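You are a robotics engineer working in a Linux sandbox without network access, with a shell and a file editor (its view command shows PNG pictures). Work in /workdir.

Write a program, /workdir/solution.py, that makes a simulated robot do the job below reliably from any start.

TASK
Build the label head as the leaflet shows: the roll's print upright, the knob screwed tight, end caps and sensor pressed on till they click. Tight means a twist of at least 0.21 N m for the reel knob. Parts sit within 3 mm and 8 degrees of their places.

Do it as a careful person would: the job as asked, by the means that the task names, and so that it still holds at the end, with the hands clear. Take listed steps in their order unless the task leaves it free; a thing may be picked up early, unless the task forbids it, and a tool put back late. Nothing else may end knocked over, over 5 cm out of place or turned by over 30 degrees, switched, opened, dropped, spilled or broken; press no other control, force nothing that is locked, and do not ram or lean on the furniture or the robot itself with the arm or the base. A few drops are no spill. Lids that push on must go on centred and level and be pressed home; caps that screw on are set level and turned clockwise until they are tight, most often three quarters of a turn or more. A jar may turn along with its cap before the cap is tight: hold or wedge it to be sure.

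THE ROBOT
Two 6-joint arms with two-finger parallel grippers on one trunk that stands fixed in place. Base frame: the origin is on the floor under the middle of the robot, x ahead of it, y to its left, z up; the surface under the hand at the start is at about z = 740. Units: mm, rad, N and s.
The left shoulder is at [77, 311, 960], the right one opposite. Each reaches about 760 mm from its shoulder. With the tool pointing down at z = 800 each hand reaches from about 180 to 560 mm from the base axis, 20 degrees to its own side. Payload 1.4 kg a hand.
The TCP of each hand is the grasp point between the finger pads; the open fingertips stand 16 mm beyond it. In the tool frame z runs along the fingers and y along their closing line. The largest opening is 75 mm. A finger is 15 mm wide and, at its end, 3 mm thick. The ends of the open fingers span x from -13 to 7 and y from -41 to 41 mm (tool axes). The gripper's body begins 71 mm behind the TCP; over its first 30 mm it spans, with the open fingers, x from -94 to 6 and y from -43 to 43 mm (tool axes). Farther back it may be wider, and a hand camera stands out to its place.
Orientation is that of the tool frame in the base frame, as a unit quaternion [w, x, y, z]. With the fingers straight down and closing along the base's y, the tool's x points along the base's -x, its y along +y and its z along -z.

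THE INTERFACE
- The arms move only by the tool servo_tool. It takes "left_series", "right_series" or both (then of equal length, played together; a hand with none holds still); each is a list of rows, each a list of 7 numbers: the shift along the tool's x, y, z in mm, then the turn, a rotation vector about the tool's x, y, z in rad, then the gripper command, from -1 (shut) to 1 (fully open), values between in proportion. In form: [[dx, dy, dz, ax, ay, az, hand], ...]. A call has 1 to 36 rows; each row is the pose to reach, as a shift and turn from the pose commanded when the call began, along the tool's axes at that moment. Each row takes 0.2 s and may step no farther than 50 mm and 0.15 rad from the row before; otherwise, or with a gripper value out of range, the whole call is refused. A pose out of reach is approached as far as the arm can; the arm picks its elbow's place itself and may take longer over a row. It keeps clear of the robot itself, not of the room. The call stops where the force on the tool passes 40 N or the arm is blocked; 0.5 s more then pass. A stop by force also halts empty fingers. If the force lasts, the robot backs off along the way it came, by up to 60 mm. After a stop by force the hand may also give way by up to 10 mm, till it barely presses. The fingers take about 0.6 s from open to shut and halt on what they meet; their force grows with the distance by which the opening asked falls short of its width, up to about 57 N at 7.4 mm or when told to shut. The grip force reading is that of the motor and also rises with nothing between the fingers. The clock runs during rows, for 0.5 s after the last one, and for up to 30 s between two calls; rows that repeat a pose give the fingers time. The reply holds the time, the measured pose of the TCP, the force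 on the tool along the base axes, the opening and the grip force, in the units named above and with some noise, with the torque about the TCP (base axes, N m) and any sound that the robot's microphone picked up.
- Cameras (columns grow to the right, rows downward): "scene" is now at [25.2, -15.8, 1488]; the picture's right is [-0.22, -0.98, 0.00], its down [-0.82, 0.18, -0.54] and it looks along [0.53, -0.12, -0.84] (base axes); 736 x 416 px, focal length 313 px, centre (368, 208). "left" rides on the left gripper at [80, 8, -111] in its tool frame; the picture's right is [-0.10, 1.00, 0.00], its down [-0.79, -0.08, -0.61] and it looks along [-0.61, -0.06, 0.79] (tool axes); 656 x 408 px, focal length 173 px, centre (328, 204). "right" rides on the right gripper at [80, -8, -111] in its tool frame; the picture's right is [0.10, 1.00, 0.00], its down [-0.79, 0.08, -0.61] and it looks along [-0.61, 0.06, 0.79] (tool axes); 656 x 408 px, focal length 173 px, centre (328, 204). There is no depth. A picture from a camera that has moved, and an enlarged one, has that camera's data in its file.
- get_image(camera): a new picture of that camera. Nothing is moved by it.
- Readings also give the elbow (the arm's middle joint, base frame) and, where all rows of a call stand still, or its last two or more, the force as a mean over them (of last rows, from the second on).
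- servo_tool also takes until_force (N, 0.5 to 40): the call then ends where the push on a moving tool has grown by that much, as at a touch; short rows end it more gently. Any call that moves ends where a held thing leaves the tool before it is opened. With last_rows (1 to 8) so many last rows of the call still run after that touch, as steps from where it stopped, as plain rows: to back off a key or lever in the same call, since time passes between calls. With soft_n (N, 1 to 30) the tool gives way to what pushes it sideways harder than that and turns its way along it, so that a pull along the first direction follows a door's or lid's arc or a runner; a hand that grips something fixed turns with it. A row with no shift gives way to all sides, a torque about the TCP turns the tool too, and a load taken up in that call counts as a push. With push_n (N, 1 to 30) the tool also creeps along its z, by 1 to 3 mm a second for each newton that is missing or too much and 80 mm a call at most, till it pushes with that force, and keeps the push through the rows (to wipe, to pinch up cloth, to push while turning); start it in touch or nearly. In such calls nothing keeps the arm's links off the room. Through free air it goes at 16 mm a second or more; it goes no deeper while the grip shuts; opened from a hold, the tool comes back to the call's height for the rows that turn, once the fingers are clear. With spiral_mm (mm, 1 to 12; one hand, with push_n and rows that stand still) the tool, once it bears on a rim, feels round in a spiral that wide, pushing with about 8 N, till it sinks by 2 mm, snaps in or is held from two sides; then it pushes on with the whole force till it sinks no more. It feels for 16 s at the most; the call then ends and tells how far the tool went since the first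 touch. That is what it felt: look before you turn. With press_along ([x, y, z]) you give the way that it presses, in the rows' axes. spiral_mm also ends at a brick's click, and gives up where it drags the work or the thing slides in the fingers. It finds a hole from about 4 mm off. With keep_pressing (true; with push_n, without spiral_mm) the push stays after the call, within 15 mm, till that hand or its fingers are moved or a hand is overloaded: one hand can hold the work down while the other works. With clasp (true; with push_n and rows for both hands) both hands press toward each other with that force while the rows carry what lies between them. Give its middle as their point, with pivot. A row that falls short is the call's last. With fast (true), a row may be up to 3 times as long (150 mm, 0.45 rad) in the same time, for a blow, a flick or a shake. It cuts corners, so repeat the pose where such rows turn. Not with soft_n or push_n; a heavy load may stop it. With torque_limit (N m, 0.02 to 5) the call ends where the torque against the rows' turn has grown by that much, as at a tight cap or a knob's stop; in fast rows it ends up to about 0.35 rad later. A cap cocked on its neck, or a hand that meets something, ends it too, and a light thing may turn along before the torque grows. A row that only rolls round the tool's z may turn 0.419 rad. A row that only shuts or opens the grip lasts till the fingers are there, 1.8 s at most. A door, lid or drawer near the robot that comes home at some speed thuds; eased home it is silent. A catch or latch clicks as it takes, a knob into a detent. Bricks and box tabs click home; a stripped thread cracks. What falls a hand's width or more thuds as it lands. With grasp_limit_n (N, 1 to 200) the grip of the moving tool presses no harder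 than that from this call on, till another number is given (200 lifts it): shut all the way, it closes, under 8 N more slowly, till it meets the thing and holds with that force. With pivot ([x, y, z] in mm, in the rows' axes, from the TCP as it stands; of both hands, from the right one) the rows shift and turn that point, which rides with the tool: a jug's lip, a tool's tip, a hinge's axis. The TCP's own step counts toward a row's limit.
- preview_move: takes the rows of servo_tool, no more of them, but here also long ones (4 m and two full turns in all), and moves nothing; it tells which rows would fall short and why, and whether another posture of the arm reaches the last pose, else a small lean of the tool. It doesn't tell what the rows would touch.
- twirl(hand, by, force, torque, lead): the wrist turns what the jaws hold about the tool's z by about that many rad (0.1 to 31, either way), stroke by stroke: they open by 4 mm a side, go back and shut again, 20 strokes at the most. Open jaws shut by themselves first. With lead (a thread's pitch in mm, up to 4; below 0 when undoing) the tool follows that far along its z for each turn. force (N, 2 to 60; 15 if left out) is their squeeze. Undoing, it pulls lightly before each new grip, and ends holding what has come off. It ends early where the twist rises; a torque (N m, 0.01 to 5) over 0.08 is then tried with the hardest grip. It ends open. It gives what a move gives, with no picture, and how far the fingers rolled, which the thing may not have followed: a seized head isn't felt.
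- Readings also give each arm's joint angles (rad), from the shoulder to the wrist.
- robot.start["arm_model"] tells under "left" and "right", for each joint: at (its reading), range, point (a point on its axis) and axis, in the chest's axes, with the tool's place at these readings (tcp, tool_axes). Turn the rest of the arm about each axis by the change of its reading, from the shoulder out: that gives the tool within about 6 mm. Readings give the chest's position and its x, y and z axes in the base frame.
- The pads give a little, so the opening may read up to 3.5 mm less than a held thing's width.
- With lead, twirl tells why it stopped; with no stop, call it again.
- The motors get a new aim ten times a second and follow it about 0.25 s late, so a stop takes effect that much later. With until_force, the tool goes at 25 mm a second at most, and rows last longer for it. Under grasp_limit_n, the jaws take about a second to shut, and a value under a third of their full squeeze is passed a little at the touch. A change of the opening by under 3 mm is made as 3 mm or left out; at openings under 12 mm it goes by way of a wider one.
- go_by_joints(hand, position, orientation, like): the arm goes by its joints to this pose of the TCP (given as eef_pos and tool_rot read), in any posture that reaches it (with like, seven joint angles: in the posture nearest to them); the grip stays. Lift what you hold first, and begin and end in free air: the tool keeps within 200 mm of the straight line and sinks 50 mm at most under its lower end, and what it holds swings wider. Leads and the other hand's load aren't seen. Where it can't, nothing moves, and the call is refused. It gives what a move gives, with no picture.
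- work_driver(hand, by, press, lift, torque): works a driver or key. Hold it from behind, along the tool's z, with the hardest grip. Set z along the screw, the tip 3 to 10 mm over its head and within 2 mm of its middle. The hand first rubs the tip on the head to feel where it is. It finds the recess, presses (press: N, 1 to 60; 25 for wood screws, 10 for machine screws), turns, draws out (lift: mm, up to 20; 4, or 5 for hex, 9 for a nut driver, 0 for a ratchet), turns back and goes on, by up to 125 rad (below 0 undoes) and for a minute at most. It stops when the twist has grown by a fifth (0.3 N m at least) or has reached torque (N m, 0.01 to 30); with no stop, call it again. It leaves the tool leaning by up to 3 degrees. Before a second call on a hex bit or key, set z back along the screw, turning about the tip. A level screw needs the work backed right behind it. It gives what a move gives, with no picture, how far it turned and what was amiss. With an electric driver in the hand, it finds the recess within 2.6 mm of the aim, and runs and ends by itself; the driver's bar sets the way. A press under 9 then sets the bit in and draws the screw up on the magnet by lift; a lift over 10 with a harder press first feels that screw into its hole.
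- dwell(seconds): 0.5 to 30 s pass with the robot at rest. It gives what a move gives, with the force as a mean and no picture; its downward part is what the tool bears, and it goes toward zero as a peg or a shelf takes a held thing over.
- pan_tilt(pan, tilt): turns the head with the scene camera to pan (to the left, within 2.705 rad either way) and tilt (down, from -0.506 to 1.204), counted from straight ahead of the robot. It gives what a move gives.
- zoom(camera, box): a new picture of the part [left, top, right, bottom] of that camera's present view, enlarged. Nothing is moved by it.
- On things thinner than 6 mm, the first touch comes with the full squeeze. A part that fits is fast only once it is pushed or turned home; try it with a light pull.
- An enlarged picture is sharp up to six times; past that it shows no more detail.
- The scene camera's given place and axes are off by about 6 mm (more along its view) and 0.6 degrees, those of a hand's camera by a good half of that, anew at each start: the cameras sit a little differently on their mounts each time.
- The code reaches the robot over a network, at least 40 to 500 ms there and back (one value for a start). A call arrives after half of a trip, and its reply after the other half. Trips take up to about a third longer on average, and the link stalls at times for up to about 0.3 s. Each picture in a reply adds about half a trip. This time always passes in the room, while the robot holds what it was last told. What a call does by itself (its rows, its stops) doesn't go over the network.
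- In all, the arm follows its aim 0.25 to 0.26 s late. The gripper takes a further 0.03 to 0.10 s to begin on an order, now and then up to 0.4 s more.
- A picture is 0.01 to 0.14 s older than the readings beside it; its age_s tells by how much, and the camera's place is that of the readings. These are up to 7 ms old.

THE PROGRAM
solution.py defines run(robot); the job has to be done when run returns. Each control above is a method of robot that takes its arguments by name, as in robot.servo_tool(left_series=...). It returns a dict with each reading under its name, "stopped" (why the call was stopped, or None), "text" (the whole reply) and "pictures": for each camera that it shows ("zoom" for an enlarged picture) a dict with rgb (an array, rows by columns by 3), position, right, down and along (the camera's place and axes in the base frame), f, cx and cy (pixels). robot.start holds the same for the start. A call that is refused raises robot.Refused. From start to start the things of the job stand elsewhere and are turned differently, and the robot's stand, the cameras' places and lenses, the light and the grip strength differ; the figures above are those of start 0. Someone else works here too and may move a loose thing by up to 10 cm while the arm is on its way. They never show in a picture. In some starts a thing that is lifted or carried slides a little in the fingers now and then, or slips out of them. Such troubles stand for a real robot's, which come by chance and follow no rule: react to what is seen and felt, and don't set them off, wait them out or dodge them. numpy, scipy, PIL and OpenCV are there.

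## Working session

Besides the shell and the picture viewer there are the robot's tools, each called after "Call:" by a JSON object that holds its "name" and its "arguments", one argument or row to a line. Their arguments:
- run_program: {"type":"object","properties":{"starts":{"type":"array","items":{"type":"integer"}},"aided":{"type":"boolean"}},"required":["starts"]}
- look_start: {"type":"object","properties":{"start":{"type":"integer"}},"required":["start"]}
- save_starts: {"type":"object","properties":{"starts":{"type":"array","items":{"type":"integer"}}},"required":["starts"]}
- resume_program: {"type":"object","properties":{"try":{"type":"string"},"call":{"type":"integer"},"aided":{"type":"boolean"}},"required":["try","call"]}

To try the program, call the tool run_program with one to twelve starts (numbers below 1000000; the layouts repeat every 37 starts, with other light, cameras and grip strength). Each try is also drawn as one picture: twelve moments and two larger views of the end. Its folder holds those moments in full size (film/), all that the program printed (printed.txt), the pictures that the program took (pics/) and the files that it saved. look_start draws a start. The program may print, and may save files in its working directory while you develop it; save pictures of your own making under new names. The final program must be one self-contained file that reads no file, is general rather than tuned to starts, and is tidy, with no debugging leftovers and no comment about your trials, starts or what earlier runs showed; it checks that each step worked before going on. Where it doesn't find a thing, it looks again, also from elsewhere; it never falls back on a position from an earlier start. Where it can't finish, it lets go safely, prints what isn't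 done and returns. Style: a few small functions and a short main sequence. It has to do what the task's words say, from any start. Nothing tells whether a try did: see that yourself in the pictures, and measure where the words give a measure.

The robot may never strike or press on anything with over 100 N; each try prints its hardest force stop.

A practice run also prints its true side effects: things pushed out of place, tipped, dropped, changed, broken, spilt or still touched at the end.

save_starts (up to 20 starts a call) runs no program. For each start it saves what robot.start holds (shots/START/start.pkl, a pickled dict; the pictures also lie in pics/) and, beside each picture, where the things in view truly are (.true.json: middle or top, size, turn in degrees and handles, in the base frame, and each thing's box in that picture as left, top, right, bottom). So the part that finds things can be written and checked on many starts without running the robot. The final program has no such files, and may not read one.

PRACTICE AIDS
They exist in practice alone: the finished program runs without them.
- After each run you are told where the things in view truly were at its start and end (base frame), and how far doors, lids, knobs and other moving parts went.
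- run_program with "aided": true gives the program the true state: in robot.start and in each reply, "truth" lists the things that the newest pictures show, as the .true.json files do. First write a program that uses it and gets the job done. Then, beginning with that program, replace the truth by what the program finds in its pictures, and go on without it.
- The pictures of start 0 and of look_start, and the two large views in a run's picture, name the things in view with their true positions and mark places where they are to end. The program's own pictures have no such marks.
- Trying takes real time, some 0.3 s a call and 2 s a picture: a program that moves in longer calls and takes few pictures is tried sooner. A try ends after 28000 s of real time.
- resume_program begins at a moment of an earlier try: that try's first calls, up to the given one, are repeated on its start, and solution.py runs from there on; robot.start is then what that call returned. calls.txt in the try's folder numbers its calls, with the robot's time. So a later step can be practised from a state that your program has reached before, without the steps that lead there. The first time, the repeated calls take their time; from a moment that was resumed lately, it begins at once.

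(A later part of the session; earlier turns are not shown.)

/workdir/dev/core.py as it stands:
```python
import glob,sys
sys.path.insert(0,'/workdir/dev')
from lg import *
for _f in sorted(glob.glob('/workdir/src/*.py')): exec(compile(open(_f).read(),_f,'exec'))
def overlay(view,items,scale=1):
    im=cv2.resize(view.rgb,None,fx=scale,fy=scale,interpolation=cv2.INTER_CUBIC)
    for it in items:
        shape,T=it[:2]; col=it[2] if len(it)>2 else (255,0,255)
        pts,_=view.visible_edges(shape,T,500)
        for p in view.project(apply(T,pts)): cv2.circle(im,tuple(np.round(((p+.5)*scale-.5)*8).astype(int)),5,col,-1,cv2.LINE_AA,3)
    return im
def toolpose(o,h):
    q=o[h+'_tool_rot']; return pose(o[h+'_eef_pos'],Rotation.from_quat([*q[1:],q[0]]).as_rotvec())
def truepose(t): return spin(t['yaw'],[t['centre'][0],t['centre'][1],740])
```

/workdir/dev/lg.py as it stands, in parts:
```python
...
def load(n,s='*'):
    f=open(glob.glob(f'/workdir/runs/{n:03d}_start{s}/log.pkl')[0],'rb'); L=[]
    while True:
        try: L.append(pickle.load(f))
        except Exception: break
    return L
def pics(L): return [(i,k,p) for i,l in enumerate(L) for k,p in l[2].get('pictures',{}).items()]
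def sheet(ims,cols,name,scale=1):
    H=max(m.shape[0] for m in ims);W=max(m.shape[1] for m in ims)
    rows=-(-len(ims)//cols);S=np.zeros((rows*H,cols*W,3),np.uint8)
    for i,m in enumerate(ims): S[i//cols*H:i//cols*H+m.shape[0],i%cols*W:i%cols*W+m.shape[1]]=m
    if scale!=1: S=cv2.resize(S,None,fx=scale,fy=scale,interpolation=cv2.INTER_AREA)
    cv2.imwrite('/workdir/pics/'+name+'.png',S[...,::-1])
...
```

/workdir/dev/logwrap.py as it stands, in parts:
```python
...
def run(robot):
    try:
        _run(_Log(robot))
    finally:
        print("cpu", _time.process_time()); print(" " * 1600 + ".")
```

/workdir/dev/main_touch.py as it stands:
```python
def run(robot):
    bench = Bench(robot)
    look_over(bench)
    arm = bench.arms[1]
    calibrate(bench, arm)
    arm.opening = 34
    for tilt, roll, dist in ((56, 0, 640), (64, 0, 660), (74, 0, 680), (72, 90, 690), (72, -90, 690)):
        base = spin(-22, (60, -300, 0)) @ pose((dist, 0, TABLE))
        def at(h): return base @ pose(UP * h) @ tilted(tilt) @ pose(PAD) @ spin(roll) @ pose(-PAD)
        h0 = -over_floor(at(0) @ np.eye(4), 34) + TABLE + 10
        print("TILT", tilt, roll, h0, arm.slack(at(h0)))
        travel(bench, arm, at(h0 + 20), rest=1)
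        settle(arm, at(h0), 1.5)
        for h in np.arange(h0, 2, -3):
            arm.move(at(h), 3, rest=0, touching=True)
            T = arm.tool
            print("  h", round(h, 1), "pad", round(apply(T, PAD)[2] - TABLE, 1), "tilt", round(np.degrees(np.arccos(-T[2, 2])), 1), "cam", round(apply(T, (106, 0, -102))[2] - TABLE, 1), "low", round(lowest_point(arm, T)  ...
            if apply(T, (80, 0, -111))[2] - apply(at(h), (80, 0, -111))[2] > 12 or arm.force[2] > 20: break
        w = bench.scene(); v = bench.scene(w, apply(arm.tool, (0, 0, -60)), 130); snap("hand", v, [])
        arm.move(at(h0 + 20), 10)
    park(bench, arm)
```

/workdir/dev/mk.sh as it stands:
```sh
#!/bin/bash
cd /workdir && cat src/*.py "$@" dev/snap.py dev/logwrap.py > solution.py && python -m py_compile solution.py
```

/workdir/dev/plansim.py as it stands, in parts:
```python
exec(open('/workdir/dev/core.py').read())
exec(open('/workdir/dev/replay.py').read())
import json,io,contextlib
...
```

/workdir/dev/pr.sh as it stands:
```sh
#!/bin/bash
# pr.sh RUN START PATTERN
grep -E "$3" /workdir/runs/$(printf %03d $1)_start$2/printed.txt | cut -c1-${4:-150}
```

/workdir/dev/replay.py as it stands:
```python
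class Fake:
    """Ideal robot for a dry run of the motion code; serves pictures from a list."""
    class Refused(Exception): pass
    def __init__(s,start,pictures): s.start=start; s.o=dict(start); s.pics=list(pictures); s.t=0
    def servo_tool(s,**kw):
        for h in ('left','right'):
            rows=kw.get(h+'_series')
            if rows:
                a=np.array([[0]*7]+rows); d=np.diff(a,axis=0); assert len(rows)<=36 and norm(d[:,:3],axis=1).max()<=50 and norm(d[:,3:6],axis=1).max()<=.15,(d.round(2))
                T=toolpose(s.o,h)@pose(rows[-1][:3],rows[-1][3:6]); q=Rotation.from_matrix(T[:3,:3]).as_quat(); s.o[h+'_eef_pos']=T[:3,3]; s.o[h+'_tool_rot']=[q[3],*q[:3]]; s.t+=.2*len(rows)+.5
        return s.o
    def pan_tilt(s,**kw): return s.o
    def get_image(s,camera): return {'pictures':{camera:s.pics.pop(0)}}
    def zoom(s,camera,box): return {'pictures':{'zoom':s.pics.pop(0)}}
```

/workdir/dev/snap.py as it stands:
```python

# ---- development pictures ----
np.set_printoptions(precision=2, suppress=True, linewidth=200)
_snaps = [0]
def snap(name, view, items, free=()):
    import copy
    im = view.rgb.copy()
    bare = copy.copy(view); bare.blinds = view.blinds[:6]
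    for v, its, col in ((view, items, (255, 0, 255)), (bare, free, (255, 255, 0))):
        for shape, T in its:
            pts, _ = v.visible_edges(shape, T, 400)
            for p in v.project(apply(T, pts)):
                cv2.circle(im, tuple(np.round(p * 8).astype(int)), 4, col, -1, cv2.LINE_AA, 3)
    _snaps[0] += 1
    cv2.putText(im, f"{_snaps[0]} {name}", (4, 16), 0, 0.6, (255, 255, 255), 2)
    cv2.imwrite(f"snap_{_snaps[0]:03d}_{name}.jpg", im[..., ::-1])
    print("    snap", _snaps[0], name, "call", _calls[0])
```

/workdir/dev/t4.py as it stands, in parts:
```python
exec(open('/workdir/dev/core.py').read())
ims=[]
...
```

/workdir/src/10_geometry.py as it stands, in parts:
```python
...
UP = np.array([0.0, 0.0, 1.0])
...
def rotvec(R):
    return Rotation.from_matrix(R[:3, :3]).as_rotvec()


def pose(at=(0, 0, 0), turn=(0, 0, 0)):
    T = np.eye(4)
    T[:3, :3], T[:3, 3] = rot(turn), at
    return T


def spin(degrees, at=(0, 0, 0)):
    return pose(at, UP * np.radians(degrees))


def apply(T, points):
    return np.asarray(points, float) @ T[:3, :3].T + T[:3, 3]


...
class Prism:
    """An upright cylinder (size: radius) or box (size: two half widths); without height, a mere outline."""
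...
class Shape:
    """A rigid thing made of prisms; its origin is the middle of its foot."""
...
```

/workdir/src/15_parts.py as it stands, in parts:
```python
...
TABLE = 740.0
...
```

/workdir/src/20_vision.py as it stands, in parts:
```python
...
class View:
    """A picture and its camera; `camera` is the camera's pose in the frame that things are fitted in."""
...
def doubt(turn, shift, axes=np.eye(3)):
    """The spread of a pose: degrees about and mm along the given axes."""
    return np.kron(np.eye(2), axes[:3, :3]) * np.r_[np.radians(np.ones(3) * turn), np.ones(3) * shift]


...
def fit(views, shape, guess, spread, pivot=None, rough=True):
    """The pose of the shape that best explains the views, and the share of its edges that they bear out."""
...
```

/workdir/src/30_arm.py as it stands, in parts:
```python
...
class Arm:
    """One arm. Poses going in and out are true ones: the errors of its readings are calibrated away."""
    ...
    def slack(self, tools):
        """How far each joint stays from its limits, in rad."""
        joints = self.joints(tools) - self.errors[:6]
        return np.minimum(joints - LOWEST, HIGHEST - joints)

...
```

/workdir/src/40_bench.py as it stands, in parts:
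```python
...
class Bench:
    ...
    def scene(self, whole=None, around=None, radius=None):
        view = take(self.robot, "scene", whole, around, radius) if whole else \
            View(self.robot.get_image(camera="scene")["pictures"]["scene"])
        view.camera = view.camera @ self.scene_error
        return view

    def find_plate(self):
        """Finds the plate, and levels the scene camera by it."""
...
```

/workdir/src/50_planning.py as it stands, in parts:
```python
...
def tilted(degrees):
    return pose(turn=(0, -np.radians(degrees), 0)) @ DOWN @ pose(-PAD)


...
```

Call:
{"name": "run_program", "arguments": {
  "starts": [10],
  "aided": true
}}

```text
start 10: the program ran to its end; ended at 192 s after 133 calls; force stops 0; side effects: none; picture: runs/018_start10/film.png
truly, at the start (base frame, mm): label head plate middle [579.0, -122.0, 786.0], turned 1.0 degrees; reel hub middle [543.0, 151.0, 762.0], turned -61.0 degrees; narrow label roll middle [451.0, 309.0, 760.0], turned 47.0 degrees; reel disc middle [374.0, 70.0, 747.0], turned -60.0 degrees; guide roller middle [447.0, 380.0, 761.0], turned 125.0 degrees; guide roller middle [662.0, 65.0, 761.0], turned -168.0 degrees; drive roller middle [381.0, -303.0, 761.0], turned 55.0 degrees; card core middle [403.0, -234.0, 761.0], turned -13.0 degrees; peel block middle [470.0, -387.0, 761.0], turned -156.0 degrees; reel knob middle [639.0, 195.0, 748.0], turned 150.0 degrees; end cap middle [471.0, -2.0, 747.0], turned 91.0 degrees; gap sensor middle [526.0, -262.0, 749.0], turned -34.0 degrees
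truly, at the end (base frame, mm): label head plate middle [579.0, -122.0, 786.0], turned 1.0 degrees; reel hub middle [543.0, 151.0, 762.0], turned -61.0 degrees; narrow label roll middle [451.0, 309.0, 760.0], turned 47.0 degrees; reel disc middle [374.0, 70.0, 747.0], turned -60.0 degrees; guide roller middle [447.0, 380.0, 761.0], turned 125.0 degrees; guide roller middle [662.0, 65.0, 761.0], turned -168.0 degrees; drive roller middle [381.0, -303.0, 761.0], turned 55.0 degrees; card core middle [403.0, -234.0, 761.0], turned -13.0 degrees; peel block middle [470.0, -387.0, 761.0], turned -156.0 degrees; reel knob middle [639.0, 195.0, 748.0], turned 150.0 degrees; end cap middle [471.0, -2.0, 747.0], turned 91.0 degrees; gap sensor middle [526.0, -262.0, 749.0], turned -34.0 degrees
ow 11.6 [ 0.8 -0.5  0. ] [ 0.02  0.02 -0.03]
  h 29.6 pad 30.7 tilt 71.9 cam 65.9 low 8.1 [-1.1  0.1  0.1] [-0.02 -0.02  0.02]
  h 26.6 pad 26.9 tilt 71.8 cam 62.5 low 4.3 [-0.7 -0.3  0.5] [-0.01 -0.02 -0.03]
  h 23.6 pad 24.5 tilt 71.8 cam 59.9 low 2.0 [-1.4  0.6  0.7] [ 0.01  0.04 -0.03]
  h 20.6 pad 21.3 tilt 71.8 cam 56.7 low -1.2 [-0.8 -0.1  0.4] [0.   0.   0.01]
  h 17.6 pad 19.8 tilt 72.1 cam 54.7 low -3.0 [-1.6  0.4  2.2] [0.02 0.03 0.  ]
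  h 14.6 pad 20.4 tilt 72.5 cam 54.6 low -3.0 [-1.3  0.3  0.4] [ 0.07  0.04 -0.01]
  h 11.6 pad 20.5 tilt 73.1 cam 53.4 low -3.4 [-3.7  0.9  5.5] [0.26 0.1  0.17]
  h 8.6 pad 21.1 tilt 73.3 cam 53.5 low -3.0 [-0.3  0.6  1.3] [ 0.05  0.09 -0.03]
  h 5.6 pad 21.2 tilt 73.9 cam 52.5 low -3.5 [-1.   0.8  2.4] [ 0.12  0.12 -0.02]
  h 2.6 pad 21.6 tilt 74.5 cam 51.6 low -3.8 [-4.4  1.1  3.4] [0.18 0.24 0.03]
    snap 5 hand call 131
cpu 7.441847693
                                                                                                                                                                                                                                                                                                                                                                                                                                                                                                                                                                                                                                                                                                                                                                                                                                                                                                                                                                                                                                                                                                                                                                                                                                                                                                                                                                                                                                                                                                                                                                                                                                                                .
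```

```bash
cd /workdir && dev/pr.sh 18 10 'TILT|  h |errors|STOP|Trouble|Error' 130
```

```text
  errors [ 0.7  0.   0.5  2.7 -0.6  1. ] [11.8  0.1  0.3] [-0.  -0.1 -0.2] [ 2.4 -1.1 11.2] 1.03
TILT 56 0 39.860147026084974 [2.09 1.06 1.19 1.21 1.51 2.04]
  h 39.9 pad 39.5 tilt 56.0 cam 15.6 low 15.5 [ 1.7 -0.8 -0.8] [ 0.05  0.   -0.01]
  h 36.9 pad 35.6 tilt 55.9 cam 12.0 low 12.0 [-1.1  0.2 -0.2] [0.03 0.04 0.  ]
  h 33.9 pad 34.7 tilt 56.0 cam 10.9 low 10.8 [-0.8  1.1  0.1] [0.02 0.   0.02]
  h 30.9 pad 32.3 tilt 56.1 cam 8.3 low 8.3 [-2.3  1.4  1.9] [0.   0.03 0.03]
  h 27.9 pad 27.2 tilt 55.6 cam 4.4 low 4.3 [0.1 0.9 0.4] [ 0.    0.02 -0.03]
  h 24.9 pad 26.3 tilt 56.1 cam 2.3 low 2.3 [-0.2  0.8  1.1] [0.04 0.   0.01]
  h 21.9 pad 22.5 tilt 55.9 cam -1.1 low -1.2 [ 0.3  0.1 -0.6] [ 0.02  0.02 -0.01]
  h 18.9 pad 18.1 tilt 55.6 cam -4.8 low -4.9 [-2.2  0.   1.2] [ 0.03 -0.01  0.02]
  h 15.9 pad 14.4 tilt 55.6 cam -8.5 low -8.5 [-1.1  0.4  0.4] [0.04 0.   0.04]
  h 12.9 pad 11.1 tilt 55.6 cam -11.8 low -11.8 [-0.6 -0.5  0.6] [0.02 0.03 0.02]
  h 9.9 pad 7.4 tilt 55.6 cam -15.4 low -15.5 [-1.   0.5  0.8] [ 0.01 -0.01  0.  ]
  h 6.9 pad 7.0 tilt 55.6 cam -15.9 low -15.9 [-0.4  1.   2.5] [ 0.13  0.26 -0.01]
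  h 3.9 pad 6.2 tilt 55.6 cam -16.7 low -16.7 [-4.6  1.2  4.5] [0.2  0.53 0.  ]
TILT 64 0 60.837435274246786 [2.09 1.05 1.21 1.05 1.51 2.04]
  h 60.8 pad 58.8 tilt 63.7 cam 14.7 low 14.7 [-1.3 -0.2  0.5] [ 0.   -0.01 -0.03]
  h 57.8 pad 58.9 tilt 63.8 cam 14.6 low 14.5 [-0.8  0.7  0.7] [ 0.    0.04 -0.02]
  h 54.8 pad 53.9 tilt 63.4 cam 10.6 low 10.6 [-0.1  0.4  0.8] [ 0.   -0.01 -0.02]
  h 51.8 pad 51.1 tilt 63.4 cam 7.9 low 7.8 [0.  0.8 0.1] [0.04 0.01 0.01]
  h 48.8 pad 48.8 tilt 63.4 cam 5.4 low 5.4 [-0.6  0.   0.8] [-0.01  0.    0.01]
  h 45.8 pad 47.9 tilt 63.8 cam 3.5 low 3.5 [-0.3  0.6  1.2] [ 0.   -0.01 -0.02]
  h 42.8 pad 41.2 tilt 63.4 cam -2.1 low -2.1 [-1.1  0.2  0. ] [ 0.01  0.02 -0.02]
  h 39.8 pad 40.6 tilt 63.7 cam -3.5 low -3.6 [-0.5  0.5  0.7] [-0.01  0.01  0.02]
  h 36.8 pad 35.4 tilt 63.4 cam -8.0 low -8.1 [-0.3  0.   1.1] [-0.01 -0.02 -0.01]
  h 33.8 pad 32.2 tilt 63.4 cam -11.1 low -11.1 [-1.   0.1  0.9] [ 0.    0.01 -0.04]
  h 30.8 pad 31.1 tilt 63.6 cam -12.6 low -12.6 [ 0.3 -0.6  0.9] [ 0.01 -0.02 -0.01]
  h 27.8 pad 30.8 tilt 63.7 cam -13.3 low -13.4 [-3.5  2.7  4.2] [0.15 0.33 0.01]
  h 24.8 pad 30.3 tilt 63.7 cam -13.8 low -13.9 [-4.3  2.   3.5] [0.16 0.44 0.02]
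  h 21.8 pad 30.3 tilt 63.9 cam -14.2 low -14.3 [-3.2  1.5  5. ] [ 0.35  0.84 -0.01]
  h 18.8 pad 30.3 tilt 64.0 cam -14.5 low -14.5 [-3.9  1.9  5.7] [ 0.38  0.96 -0.06]
  h 15.8 pad 30.3 tilt 64.0 cam -14.5 low -14.5 [-3.8  2.4  7.3] [ 0.45  1.13 -0.02]
TILT 74 0 85.7854568662026 [2.09 1.03 1.23 0.83 1.51 2.03]
  h 85.8 pad 84.8 tilt 74.1 cam 14.6 low 14.6 [-0.6  0.3  0.2] [ 0.01  0.   -0.03]
  h 82.8 pad 83.5 tilt 74.1 cam 13.4 low 13.3 [-0.2 -0.7  0.1] [0.01 0.01 0.01]
  h 79.8 pad 80.1 tilt 74.0 cam 10.4 low 10.4 [-0.7  0.4  0.2] [0.   0.02 0.  ]
  h 76.8 pad 79.3 tilt 74.2 cam 9.0 low 9.0 [-0.1 -1.   0.7] [0.03 0.04 0.  ]
  h 73.8 pad 74.1 tilt 73.8 cam 4.8 low 4.7 [-0.7  0.5 -0.5] [-0.01  0.02 -0.01]
  h 70.8 pad 75.2 tilt 74.3 cam 4.7 low 4.7 [-0.2  0.9  0.5] [ 0.01  0.04 -0.02]
  h 67.8 pad 69.3 tilt 74.0 cam -0.4 low -0.5 [-0.2 -0.4  0.5] [-0.05  0.03  0.02]
  h 64.8 pad 64.5 tilt 73.6 cam -4.5 low -4.5 [0.1 0.5 0.7] [-0.02 -0.02 -0.02]
  h 61.8 pad 61.8 tilt 73.8 cam -7.5 low -7.5 [-1.2  0.5  0.2] [-0.03  0.03 -0.02]
  h 58.8 pad 61.1 tilt 74.1 cam -9.0 low -9.0 [0.  0.5 0.9] [-0.02  0.03  0.01]
  h 55.8 pad 59.9 tilt 74.2 cam -10.3 low -10.4 [-2.2  0.9  2.3] [0.03 0.15 0.02]
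  h 52.8 pad 60.9 tilt 74.5 cam -10.2 low -10.2 [-2.6  0.9  3.6] [ 0.21  0.52 -0.06]
  h 49.8 pad 60.8 tilt 74.5 cam -10.3 low -10.3 [-2.8  0.9  4.4] [0.28 0.72 0.01]
  h 46.8 pad 60.6 tilt 74.7 cam -10.9 low -10.9 [-3.9  1.1  6.2] [0.37 0.95 0.03]
TILT 72 90 38.61541646622902 [2.01 0.79 1.13 0.73 1.43 0.49]
  h 38.6 pad 39.6 tilt 72.2 cam 74.5 low 16.6 [-0.3  0.6 -0.5] [ 0.01  0.01 -0.05]
  h 35.6 pad 37.2 tilt 72.1 cam 72.3 low 14.3 [0.  0.3 1.3] [0.   0.02 0.04]
  h 32.6 pad 34.1 tilt 72.1 cam 69.2 low 11.2 [-0.1  0.   0.6] [0.02 0.01 0.  ]
  h 29.6 pad 30.9 tilt 72.2 cam 65.8 low 7.8 [-0.6  0.2 -0.6] [ 0.02  0.03 -0.04]
  h 26.6 pad 28.5 tilt 72.2 cam 63.4 low 5.4 [ 0.8 -0.3  0.8] [0.02 0.01 0.  ]
  h 23.6 pad 24.4 tilt 72.1 cam 59.4 low 1.4 [-0.9  0.5 -0.1] [0.03 0.02 0.03]
  h 20.6 pad 21.7 tilt 72.2 cam 56.6 low -1.4 [ 0.6 -0.1  1.3] [-0.01  0.01  0.  ]
  h 17.6 pad 19.9 tilt 72.2 cam 54.8 low -3.2 [-2.4  0.7  1.8] [0.02 0.   0.02]
  h 14.6 pad 20.5 tilt 72.5 cam 54.6 low -2.7 [-0.6  0.2  1. ] [0.02 0.03 0.  ]
  h 11.6 pad 21.1 tilt 73.1 cam 54.1 low -2.8 [-0.7  0.3  1.7] [-0.02  0.05 -0.02]
  h 8.6 pad 21.5 tilt 73.7 cam 53.1 low -3.1 [-0.7  1.1  2.5] [-0.06  0.16 -0.08]
  h 5.6 pad 21.7 tilt 74.4 cam 52.1 low -3.4 [-1.7  0.8  2.1] [ 0.02  0.17 -0.03]
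  h 2.6 pad 22.4 tilt 74.8 cam 51.8 low -3.4 [-1.7  1.   3.7] [ 0.1   0.17 -0.01]
TILT 72 -90 38.61541646622902 [2.18 0.79 1.13 0.73 1.47 0.52]
  h 38.6 pad 39.5 tilt 71.9 cam 74.7 low 16.9 [-0.5  0.3  0.4] [-0.02  0.   -0.02]
  h 35.6 pad 37.2 tilt 71.8 cam 72.4 low 14.7 [-0.8  0.4  0.9] [ 0.   -0.01  0.02]
  h 32.6 pad 34.5 tilt 72.0 cam 69.6 low 11.6 [ 0.8 -0.5  0. ] [ 0.02  0.02 -0.03]
  h 29.6 pad 30.7 tilt 71.9 cam 65.9 low 8.1 [-1.1  0.1  0.1] [-0.02 -0.02  0.02]
  h 26.6 pad 26.9 tilt 71.8 cam 62.5 low 4.3 [-0.7 -0.3  0.5] [-0.01 -0.02 -0.03]
  h 23.6 pad 24.5 tilt 71.8 cam 59.9 low 2.0 [-1.4  0.6  0.7] [ 0.01  0.04 -0.03]
  h 20.6 pad 21.3 tilt 71.8 cam 56.7 low -1.2 [-0.8 -0.1  0.4] [0.   0.   0.01]
  h 17.6 pad 19.8 tilt 72.1 cam 54.7 low -3.0 [-1.6  0.4  2.2] [0.02 0.03 0.  ]
  h 14.6 pad 20.4 tilt 72.5 cam 54.6 low -3.0 [-1.3  0.3  0.4] [ 0.07  0.04 -0.01]
  h 11.6 pad 20.5 tilt 73.1 cam 53.4 low -3.4 [-3.7  0.9  5.5] [0.26 0.1  0.17]
  h 8.6 pad 21.1 tilt 73.3 cam 53.5 low -3.0 [-0.3  0.6  1.3] [ 0.05  0.09 -0.03]
  h 5.6 pad 21.2 tilt 73.9 cam 52.5 low -3.5 [-1.   0.8  2.4] [ 0.12  0.12 -0.02]
  h 2.6 pad 21.6 tilt 74.5 cam 51.6 low -3.8 [-4.4  1.1  3.4] [0.18 0.24 0.03]
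```

```bash
cd /workdir && cat > dev/sv.py <<'EOF'
exec(open('/workdir/dev/core.py').read())
exec(open('/workdir/dev/replay.py').read())
def survey_log(s): return load(16 if s<10 else 17,s)
def truth_of(L):
    T=[]
    for l in L:
        for t in l[2].get('truth',[]) or []:
            if not any(t['name']==u['name'] and norm(np.subtract(t['centre'],u['centre']))<3 for u in T): T.append(t)
    return T
EOF
cat > dev/t5.py <<'EOF'
exec(open('/workdir/dev/sv.py').read())
ims=[]
for s in range(20):
    L=survey_log(s); P=[p for i,k,p in pics(L) if i>0]; T=truth_of(L)
    b=Bench(Fake(L[0][2],P)); b.find_plate(); w=b.scene()
    tp=[t for t in T if t['name']=='label head plate'][0]; lf=[t for t in T if 'head leaflet' in t['name']][0]
    w.camera=truepose(tp)@inv(b.plate)@w.camera
    best=[]
    for length in (276,282,288,297):
        S=Shape(Prism((0.3,210),0,length)); g=spin(lf['yaw']+90,(*lf['centre'][:2],740))@pose((-96,0,0),(0,0.4,0))
        at,bo=fit([w],S,g,doubt((0.01,4,1),(10,5,1)),g[:3,3]); at,bo=fit([w],S,at,doubt((0.01,4,1),(10,5,1)),g[:3,3],rough=False)
        rel=inv(spin(lf['yaw']+90,(*lf['centre'][:2],740)))@at
        best.append(f"{bo:.2f} {rel[:3,3].round()} {np.degrees(rotvec(rel)[1]):.1f} {apply(rel,UP*length)[2]:.0f}")
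    print(s,lf['centre'][:2],lf['yaw'],' | '.join(best[1:]))
EOF
python dev/t5.py
cat > dev/t6.py <<'EOF'
exec(open('/workdir/dev/sv.py').read())
ims=[]
for s in (0,1,6,10,12,15,3,4):
    L=survey_log(s); P=[p for i,k,p in pics(L) if i>0]; v=View(P[-1]); h,w=v.rgb.shape[:2]
    ims.append(cv2.resize(v.rgb[h//2-60:h//2+60,w//2-60:w//2+60],None,fx=2.5,fy=2.5,interpolation=cv2.INTER_CUBIC))
sheet(ims,4,'a')
EOF
python dev/t6.py
```

```text
Traceback (most recent call last):
  File "/workdir/dev/t5.py", line 6, in <module>
    tp=[t for t in T if t['name']=='label head plate'][0]; lf=[t for t in T if 'head leaflet' in t['name']][0]
                                                              ~~~~~~~~~~~~~~~~~~~~~~~~~~~~~~~~~~~~~~~~~~~~~^^^
IndexError: list index out of range
```

View /workdir/pics/a.png

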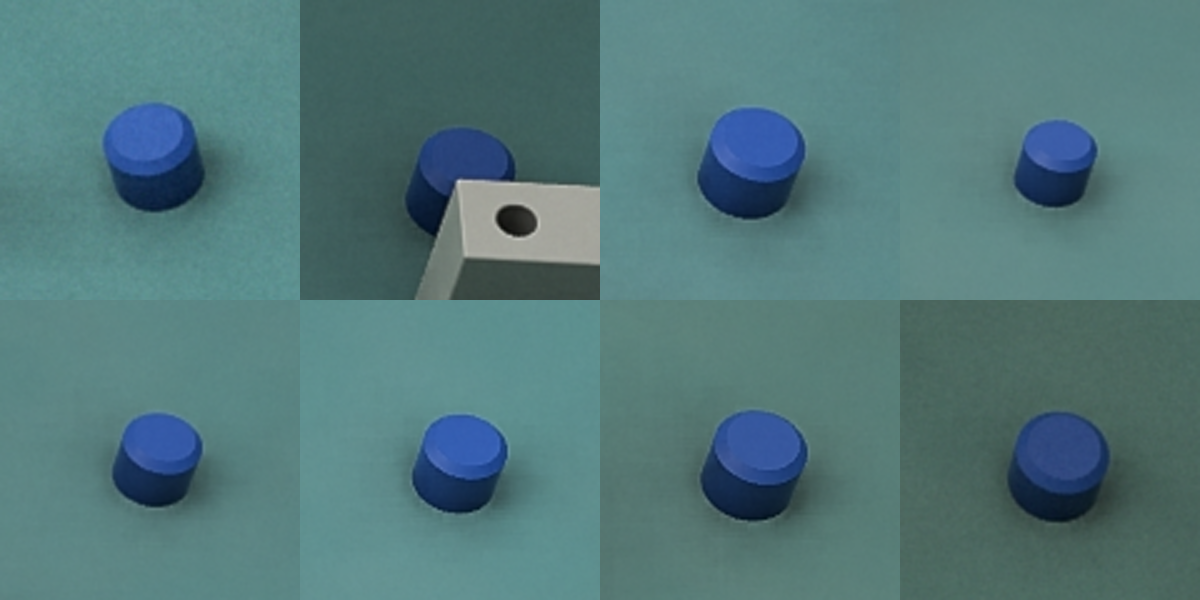

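```bash
cd /workdir && sed -i 's/for s in range(20):/for s in range(6):/; s/T=truth_of(L)/T=truth_of(load(15,s)[:60])/' dev/t5.py && python dev/t5.py
cat > dev/t6.py <<'EOF'
exec(open('/workdir/dev/sv.py').read())
ims=[]
for s,k in ((0,4),(9,4),(6,4),(0,6),(6,6),(12,6),(7,6),(15,6)):
    L=survey_log(s); P=[p for i,k,p in pics(L) if i>0]; v=View(P[k+1]); h,w=v.rgb.shape[:2]
    ims.append(cv2.resize(v.rgb[h//2-120:h//2+120,w//2-120:w//2+120],None,fx=1.3,fy=1.3,interpolation=cv2.INTER_CUBIC))
sheet(ims,4,'a')
EOF
python dev/t6.py
```

```text
0 [829.0, -54.0] -92.0 0.80 [-93.  -2.   0.] 28.4 249 | 0.77 [-64.  -0.   2.] 22.6 268 | 0.92 [-81.  -2.   0.] 25.6 268
1 [882.0, -80.0] -79.0 0.64 [-91.   1.  -0.] 19.2 266 | 0.81 [-62.   2.   1.] 23.1 266 | 0.90 [-78.   2.  -0.] 23.6 272
2 [775.0, -51.0] -87.0 0.78 [-91.  -2.  -1.] 26.0 253 | 0.78 [-57.  -1.   3.] 20.8 272 | 0.86 [-76.  -2.   1.] 24.2 272
3 [827.0, -47.0] -76.0 0.74 [-91.   2.  -0.] 20.3 264 | 0.79 [-61.   2.   1.] 22.4 268 | 0.90 [-78.   2.   0.] 23.3 273
4 [753.0, 5.0] -86.0 0.75 [-92.   1.  -0.] 27.6 250 | 0.75 [-59.   2.   2.] 21.2 271 | 0.87 [-79.   1.   1.] 25.0 270
5 [757.0, -37.0] -71.0 0.76 [-94.   2.  -0.] 22.2 261 | 0.85 [-62.  -0.   1.] 23.5 265 | 0.88 [-80.   2.   1.] 24.7 270
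```

View /workdir/pics/a.png

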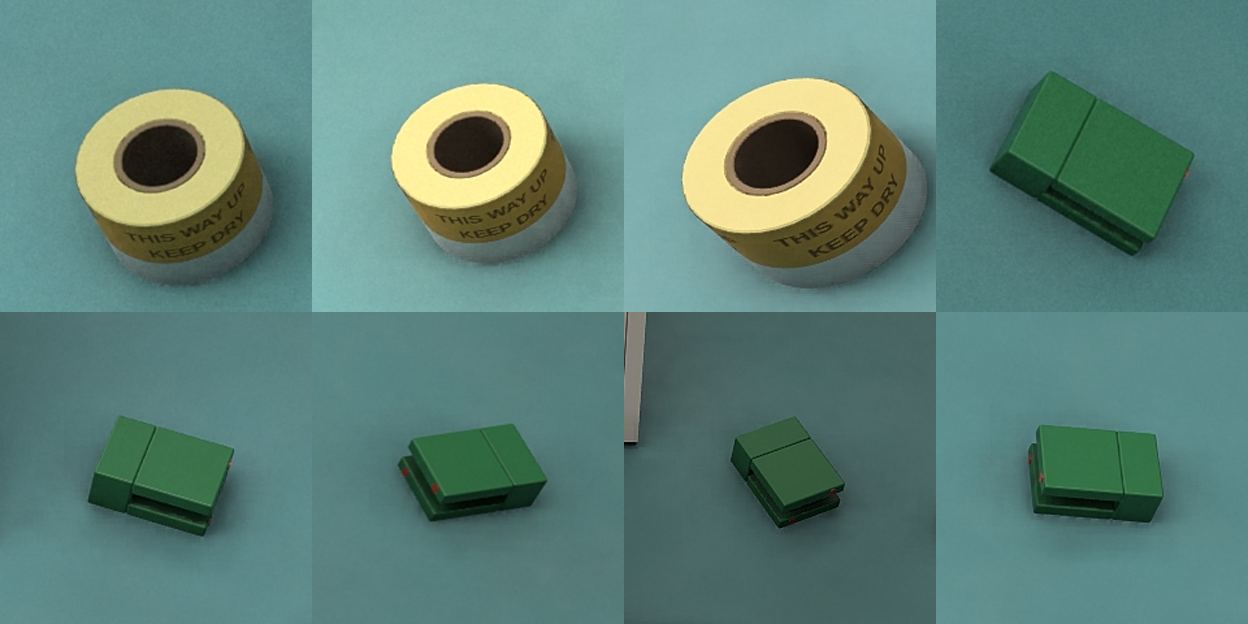

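```bash
cd /workdir && sed -i 's/for tilt, roll, dist in .*/for tilt, roll, dist in ((-32, 0, 260), (-42, 0, 240), (-52, 0, 230), (-62, 0, 220)):/; s/spin(-22, (60, -300, 0))/spin(-42, (60, -300, 0))/; s/if apply(T, (80.*/if apply(T, (-80, 0, -60))[2] - apply(at(h), (-80, 0, -60))[2] > 9 or arm.force[2] > 20: break/; s/np.arange(h0, 2, -3)/np.arange(h0 - 12, 2, -3)/' dev/main_touch.py && sed -i 's/^        base = spin(-42, (60, -300, 0)) @ pose((dist, 0, TABLE))/        base = spin(-42, (60, -300, 0)) @ pose((dist + 60, 0, TABLE)) @ spin(-50)/' dev/main_touch.py && sed -i 's/print(" " \* 1600 + ".")/print("." * 1500)/' dev/logwrap.py && dev/mk.sh dev/main_touch.py && python - <<'EOF'
exec(open('/workdir/dev/sv.py').read())
L=survey_log(10); arm=Arm(Fake(L[0][2],[]),'right')
for tilt,dist in ((-32, 260), (-42, 240), (-52, 230), (-62, 220)):
    base = spin(-42, (60, -300, 0)) @ pose((dist + 60, 0, TABLE)) @ spin(-50)
    T=base@pose(UP*40)@tilted(tilt); print(T[:3,3],arm.slack(T))
EOF
```

```text
[ 297.57 -520.79  788.8 ] [1.52 1.08 1.17 0.31 1.21 1.5 ]
[ 282.66 -508.84  787.51] [1.48 0.97 1.11 0.17 1.15 1.59]
[ 275.19 -503.33  785.98] [1.45 0.83 0.98 0.   1.1  1.68]
[ 267.73 -497.53  784.28] [ 1.43  0.69  0.85 -0.17  1.06  1.78]
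```

```bash
cd /workdir && sed -i 's/for tilt, roll, dist in .*/for tilt, roll, dist in ((-32, 0, 260), (-42, 0, 260), (-50, 0, 260), (-58, 0, 260)):/; s/@ spin(-50)/@ spin(-70)/' dev/main_touch.py && dev/mk.sh dev/main_touch.py
```

```text
(no output)
```

Call:
{"name": "run_program", "arguments": {
  "starts": [10],
  "aided": true
}}

```text
start 10: the program ran to its end; ended at 142 s after 100 calls; force stops 0; side effects: none; picture: runs/019_start10/film.png
truly, at the start (base frame, mm): label head plate middle [579.0, -122.0, 786.0], turned 1.0 degrees; reel hub middle [543.0, 151.0, 762.0], turned -61.0 degrees; narrow label roll middle [451.0, 309.0, 760.0], turned 47.0 degrees; reel disc middle [374.0, 70.0, 747.0], turned -60.0 degrees; guide roller middle [447.0, 380.0, 761.0], turned 125.0 degrees; guide roller middle [662.0, 65.0, 761.0], turned -168.0 degrees; drive roller middle [381.0, -303.0, 761.0], turned 55.0 degrees; card core middle [403.0, -234.0, 761.0], turned -13.0 degrees; peel block middle [470.0, -387.0, 761.0], turned -156.0 degrees; reel knob middle [639.0, 195.0, 748.0], turned 150.0 degrees; end cap middle [471.0, -2.0, 747.0], turned 91.0 degrees; gap sensor middle [526.0, -262.0, 749.0], turned -34.0 degrees
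truly, at the end (base frame, mm): label head plate middle [579.0, -122.0, 786.0], turned 1.0 degrees; reel hub middle [543.0, 151.0, 762.0], turned -61.0 degrees; narrow label roll middle [451.0, 309.0, 760.0], turned 47.0 degrees; reel disc middle [374.0, 70.0, 747.0], turned -60.0 degrees; guide roller middle [447.0, 380.0, 761.0], turned 125.0 degrees; guide roller middle [662.0, 65.0, 761.0], turned -168.0 degrees; drive roller middle [381.0, -303.0, 761.0], turned 55.0 degrees; card core middle [403.0, -234.0, 761.0], turned -13.0 degrees; peel block middle [470.0, -387.0, 761.0], turned -156.0 degrees; reel knob middle [639.0, 195.0, 748.0], turned 150.0 degrees; end cap middle [471.0, -2.0, 747.0], turned 91.0 degrees; gap sensor middle [526.0, -262.0, 749.0], turned -34.0 degrees
 0.7] [ 0.03 -0.03  0.02]
  h 44.5 pad 46.1 tilt 58.2 cam 194.9 low -7.0 [ 0.3  0.4 -0.2] [-0.01  0.02 -0.01]
  h 41.5 pad 43.1 tilt 58.1 cam 191.9 low -9.8 [-0.2  0.8  0.7] [-0.02  0.04 -0.05]
  h 38.5 pad 41.8 tilt 58.4 cam 190.4 low -11.8 [-1.4  0.3  2. ] [-0.16  0.02 -0.17]
  h 35.5 pad 39.4 tilt 58.4 cam 188.1 low -14.2 [-2.3  1.6  1.1] [-0.13  0.04 -0.17]
  h 32.5 pad 38.8 tilt 58.5 cam 187.3 low -15.1 [-1.3  0.7  1. ] [-0.08  0.08 -0.2 ]
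  h 29.5 pad 35.1 tilt 58.5 cam 183.7 low -18.8 [-2.6  0.8  1. ] [-0.07  0.02 -0.16]
  h 26.5 pad 33.2 tilt 58.8 cam 181.5 low -21.4 [-2.4  1.2  1.2] [-0.13  0.04 -0.22]
  h 23.5 pad 29.1 tilt 58.9 cam 177.3 low -25.9 [-1.6  1.5  1.9] [-0.03  0.01 -0.19]
  h 20.5 pad 28.6 tilt 58.9 cam 176.8 low -26.4 [-2.7  2.1  2.5] [-0.13  0.06 -0.21]
  h 17.5 pad 25.8 tilt 59.0 cam 174.0 low -29.3 [-2.5  1.6  1.9] [-0.14  0.08 -0.21]
  h 14.5 pad 25.5 tilt 59.0 cam 173.7 low -29.7 [-3.7  1.8  3.1] [-0.21  0.07 -0.26]
    snap 4 hand call 98
cpu 7.500740172
............................................................................................................................................................................................................................................................................................................................................................................................................................................................................................................................................................................................................................................................................................................................................................................................................................................................................................................................................................................................................................................................................................................................................................................................................................................................................................................................................................................................................................................................................................................................................................
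```

```bash
cd /workdir && dev/pr.sh 19 10 'TILT|  h |errors|STOP|Trouble|Error' 130 | sed 's/cam [0-9.-]* //'
```

```text
  errors [ 0.8 -0.   0.5  2.6 -0.6  0.9] [12.  -0.5  0.3] [ 0.1 -0.2 -0.2] [ 2.4 -0.8 11.4] 1.06
TILT -32 0 21.39578100586391 [1.4  1.17 1.37 0.62 1.1  1.25]
  h 9.4 pad 9.0 tilt 31.9 low 1.6 [ 0.3 -2.1 -0.4] [ 0.02  0.03 -0.02]
  h 6.4 pad 8.5 tilt 31.9 low 1.0 [ 0.5 -0.1  0.8] [-0.01  0.    0.01]
  h 3.4 pad 8.2 tilt 31.9 low 0.8 [-1.4  0.4  3.4] [-0.06  0.02 -0.02]
TILT -42 0 40.18073185378955 [1.36 1.07 1.29 0.41 1.   1.35]
  h 28.2 pad 29.1 tilt 42.0 low 4.9 [0.8 1.  1. ] [-0.01  0.02  0.  ]
  h 25.2 pad 25.4 tilt 42.0 low 1.2 [0.2 0.8 0.1] [-0.01  0.01 -0.02]
  h 22.2 pad 22.1 tilt 42.0 low -2.1 [-0.9  1.6  0.8] [-0.03  0.03  0.02]
  h 19.2 pad 19.0 tilt 42.0 low -5.2 [0.4 0.8 0.8] [-0.02  0.06  0.  ]
  h 16.2 pad 15.1 tilt 42.2 low -9.4 [0.6 0.8 0.5] [0.   0.03 0.01]
  h 13.2 pad 13.4 tilt 42.0 low -10.8 [-0.3  0.9 -0.6] [0.02 0.01 0.02]
  h 10.2 pad 10.0 tilt 42.0 low -14.2 [-0.7  0.3  1.5] [0.01 0.02 0.  ]
  h 7.2 pad 9.7 tilt 42.1 low -14.8 [-1.1  0.8  1. ] [-0.17  0.03 -0.15]
  h 4.2 pad 9.2 tilt 42.1 low -15.1 [-1.9  0.3  2.5] [-0.2   0.07 -0.07]
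TILT -50 0 54.70647878291629 [1.34 0.98 1.17 0.23 0.93 1.44]
  h 42.7 pad 42.2 tilt 49.9 low 3.6 [0.6 1.1 0.1] [0.05 0.01 0.02]
  h 39.7 pad 40.9 tilt 49.7 low 2.5 [-0.2  0.1  0.9] [-0.01 -0.01  0.04]
  h 36.7 pad 37.0 tilt 49.9 low -1.6 [-0.4  0.6  0.2] [-0.03  0.02 -0.01]
  h 33.7 pad 33.4 tilt 49.8 low -5.0 [0.  1.4 0.6] [-0.02  0.02  0.  ]
  h 30.7 pad 30.7 tilt 49.9 low -7.8 [-0.5  0.3  0.9] [ 0.   -0.01  0.01]
  h 27.7 pad 27.9 tilt 49.8 low -10.5 [-0.6 -0.3  0.3] [ 0.01  0.05 -0.02]
  h 24.7 pad 25.1 tilt 49.8 low -13.4 [ 0.3 -0.3  0.7] [0.   0.01 0.02]
  h 21.7 pad 23.2 tilt 50.0 low -15.6 [-0.9  2.4  1.6] [-0.11  0.03 -0.1 ]
  h 18.7 pad 22.9 tilt 50.3 low -16.4 [-1.8  0.9  3.1] [-0.23  0.02 -0.24]
  h 15.7 pad 22.3 tilt 50.5 low -17.5 [-2.8  0.7  2.1] [-0.24  0.   -0.25]
  h 12.7 pad 21.2 tilt 50.5 low -18.7 [-2.4  0.1  3.8] [-0.25  0.03 -0.28]
  h 9.7 pad 17.1 tilt 50.8 low -23.6 [-2.6  0.5  3.6] [-0.21  0.04 -0.26]
  h 6.7 pad 16.0 tilt 50.9 low -24.9 [-3.1  1.   4.8] [-0.3   0.05 -0.26]
  h 3.7 pad 15.2 tilt 51.0 low -26.0 [-3.   0.   4.7] [-0.32  0.04 -0.29]
TILT -58 0 68.47884813050064 [1.32 0.89 1.05 0.05 0.87 1.54]
  h 56.5 pad 58.0 tilt 58.2 low 4.9 [-0.3  1.   0.8] [-0.03  0.   -0.01]
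  h 53.5 pad 54.6 tilt 58.1 low 1.7 [-0.9  2.2  0.6] [ 0.01  0.   -0.01]
  h 50.5 pad 51.2 tilt 58.2 low -1.8 [ 0.2 -0.1 -0.5] [-0.01 -0.04  0.  ]
  h 47.5 pad 48.5 tilt 58.2 low -4.5 [0.5 0.4 0.7] [ 0.03 -0.03  0.02]
  h 44.5 pad 46.1 tilt 58.2 low -7.0 [ 0.3  0.4 -0.2] [-0.01  0.02 -0.01]
  h 41.5 pad 43.1 tilt 58.1 low -9.8 [-0.2  0.8  0.7] [-0.02  0.04 -0.05]
  h 38.5 pad 41.8 tilt 58.4 low -11.8 [-1.4  0.3  2. ] [-0.16  0.02 -0.17]
  h 35.5 pad 39.4 tilt 58.4 low -14.2 [-2.3  1.6  1.1] [-0.13  0.04 -0.17]
  h 32.5 pad 38.8 tilt 58.5 low -15.1 [-1.3  0.7  1. ] [-0.08  0.08 -0.2 ]
  h 29.5 pad 35.1 tilt 58.5 low -18.8 [-2.6  0.8  1. ] [-0.07  0.02 -0.16]
  h 26.5 pad 33.2 tilt 58.8 low -21.4 [-2.4  1.2  1.2] [-0.13  0.04 -0.22]
  h 23.5 pad 29.1 tilt 58.9 low -25.9 [-1.6  1.5  1.9] [-0.03  0.01 -0.19]
  h 20.5 pad 28.6 tilt 58.9 low -26.4 [-2.7  2.1  2.5] [-0.13  0.06 -0.21]
  h 17.5 pad 25.8 tilt 59.0 low -29.3 [-2.5  1.6  1.9] [-0.14  0.08 -0.21]
  h 14.5 pad 25.5 tilt 59.0 low -29.7 [-3.7  1.8  3.1] [-0.21  0.07 -0.26]
```

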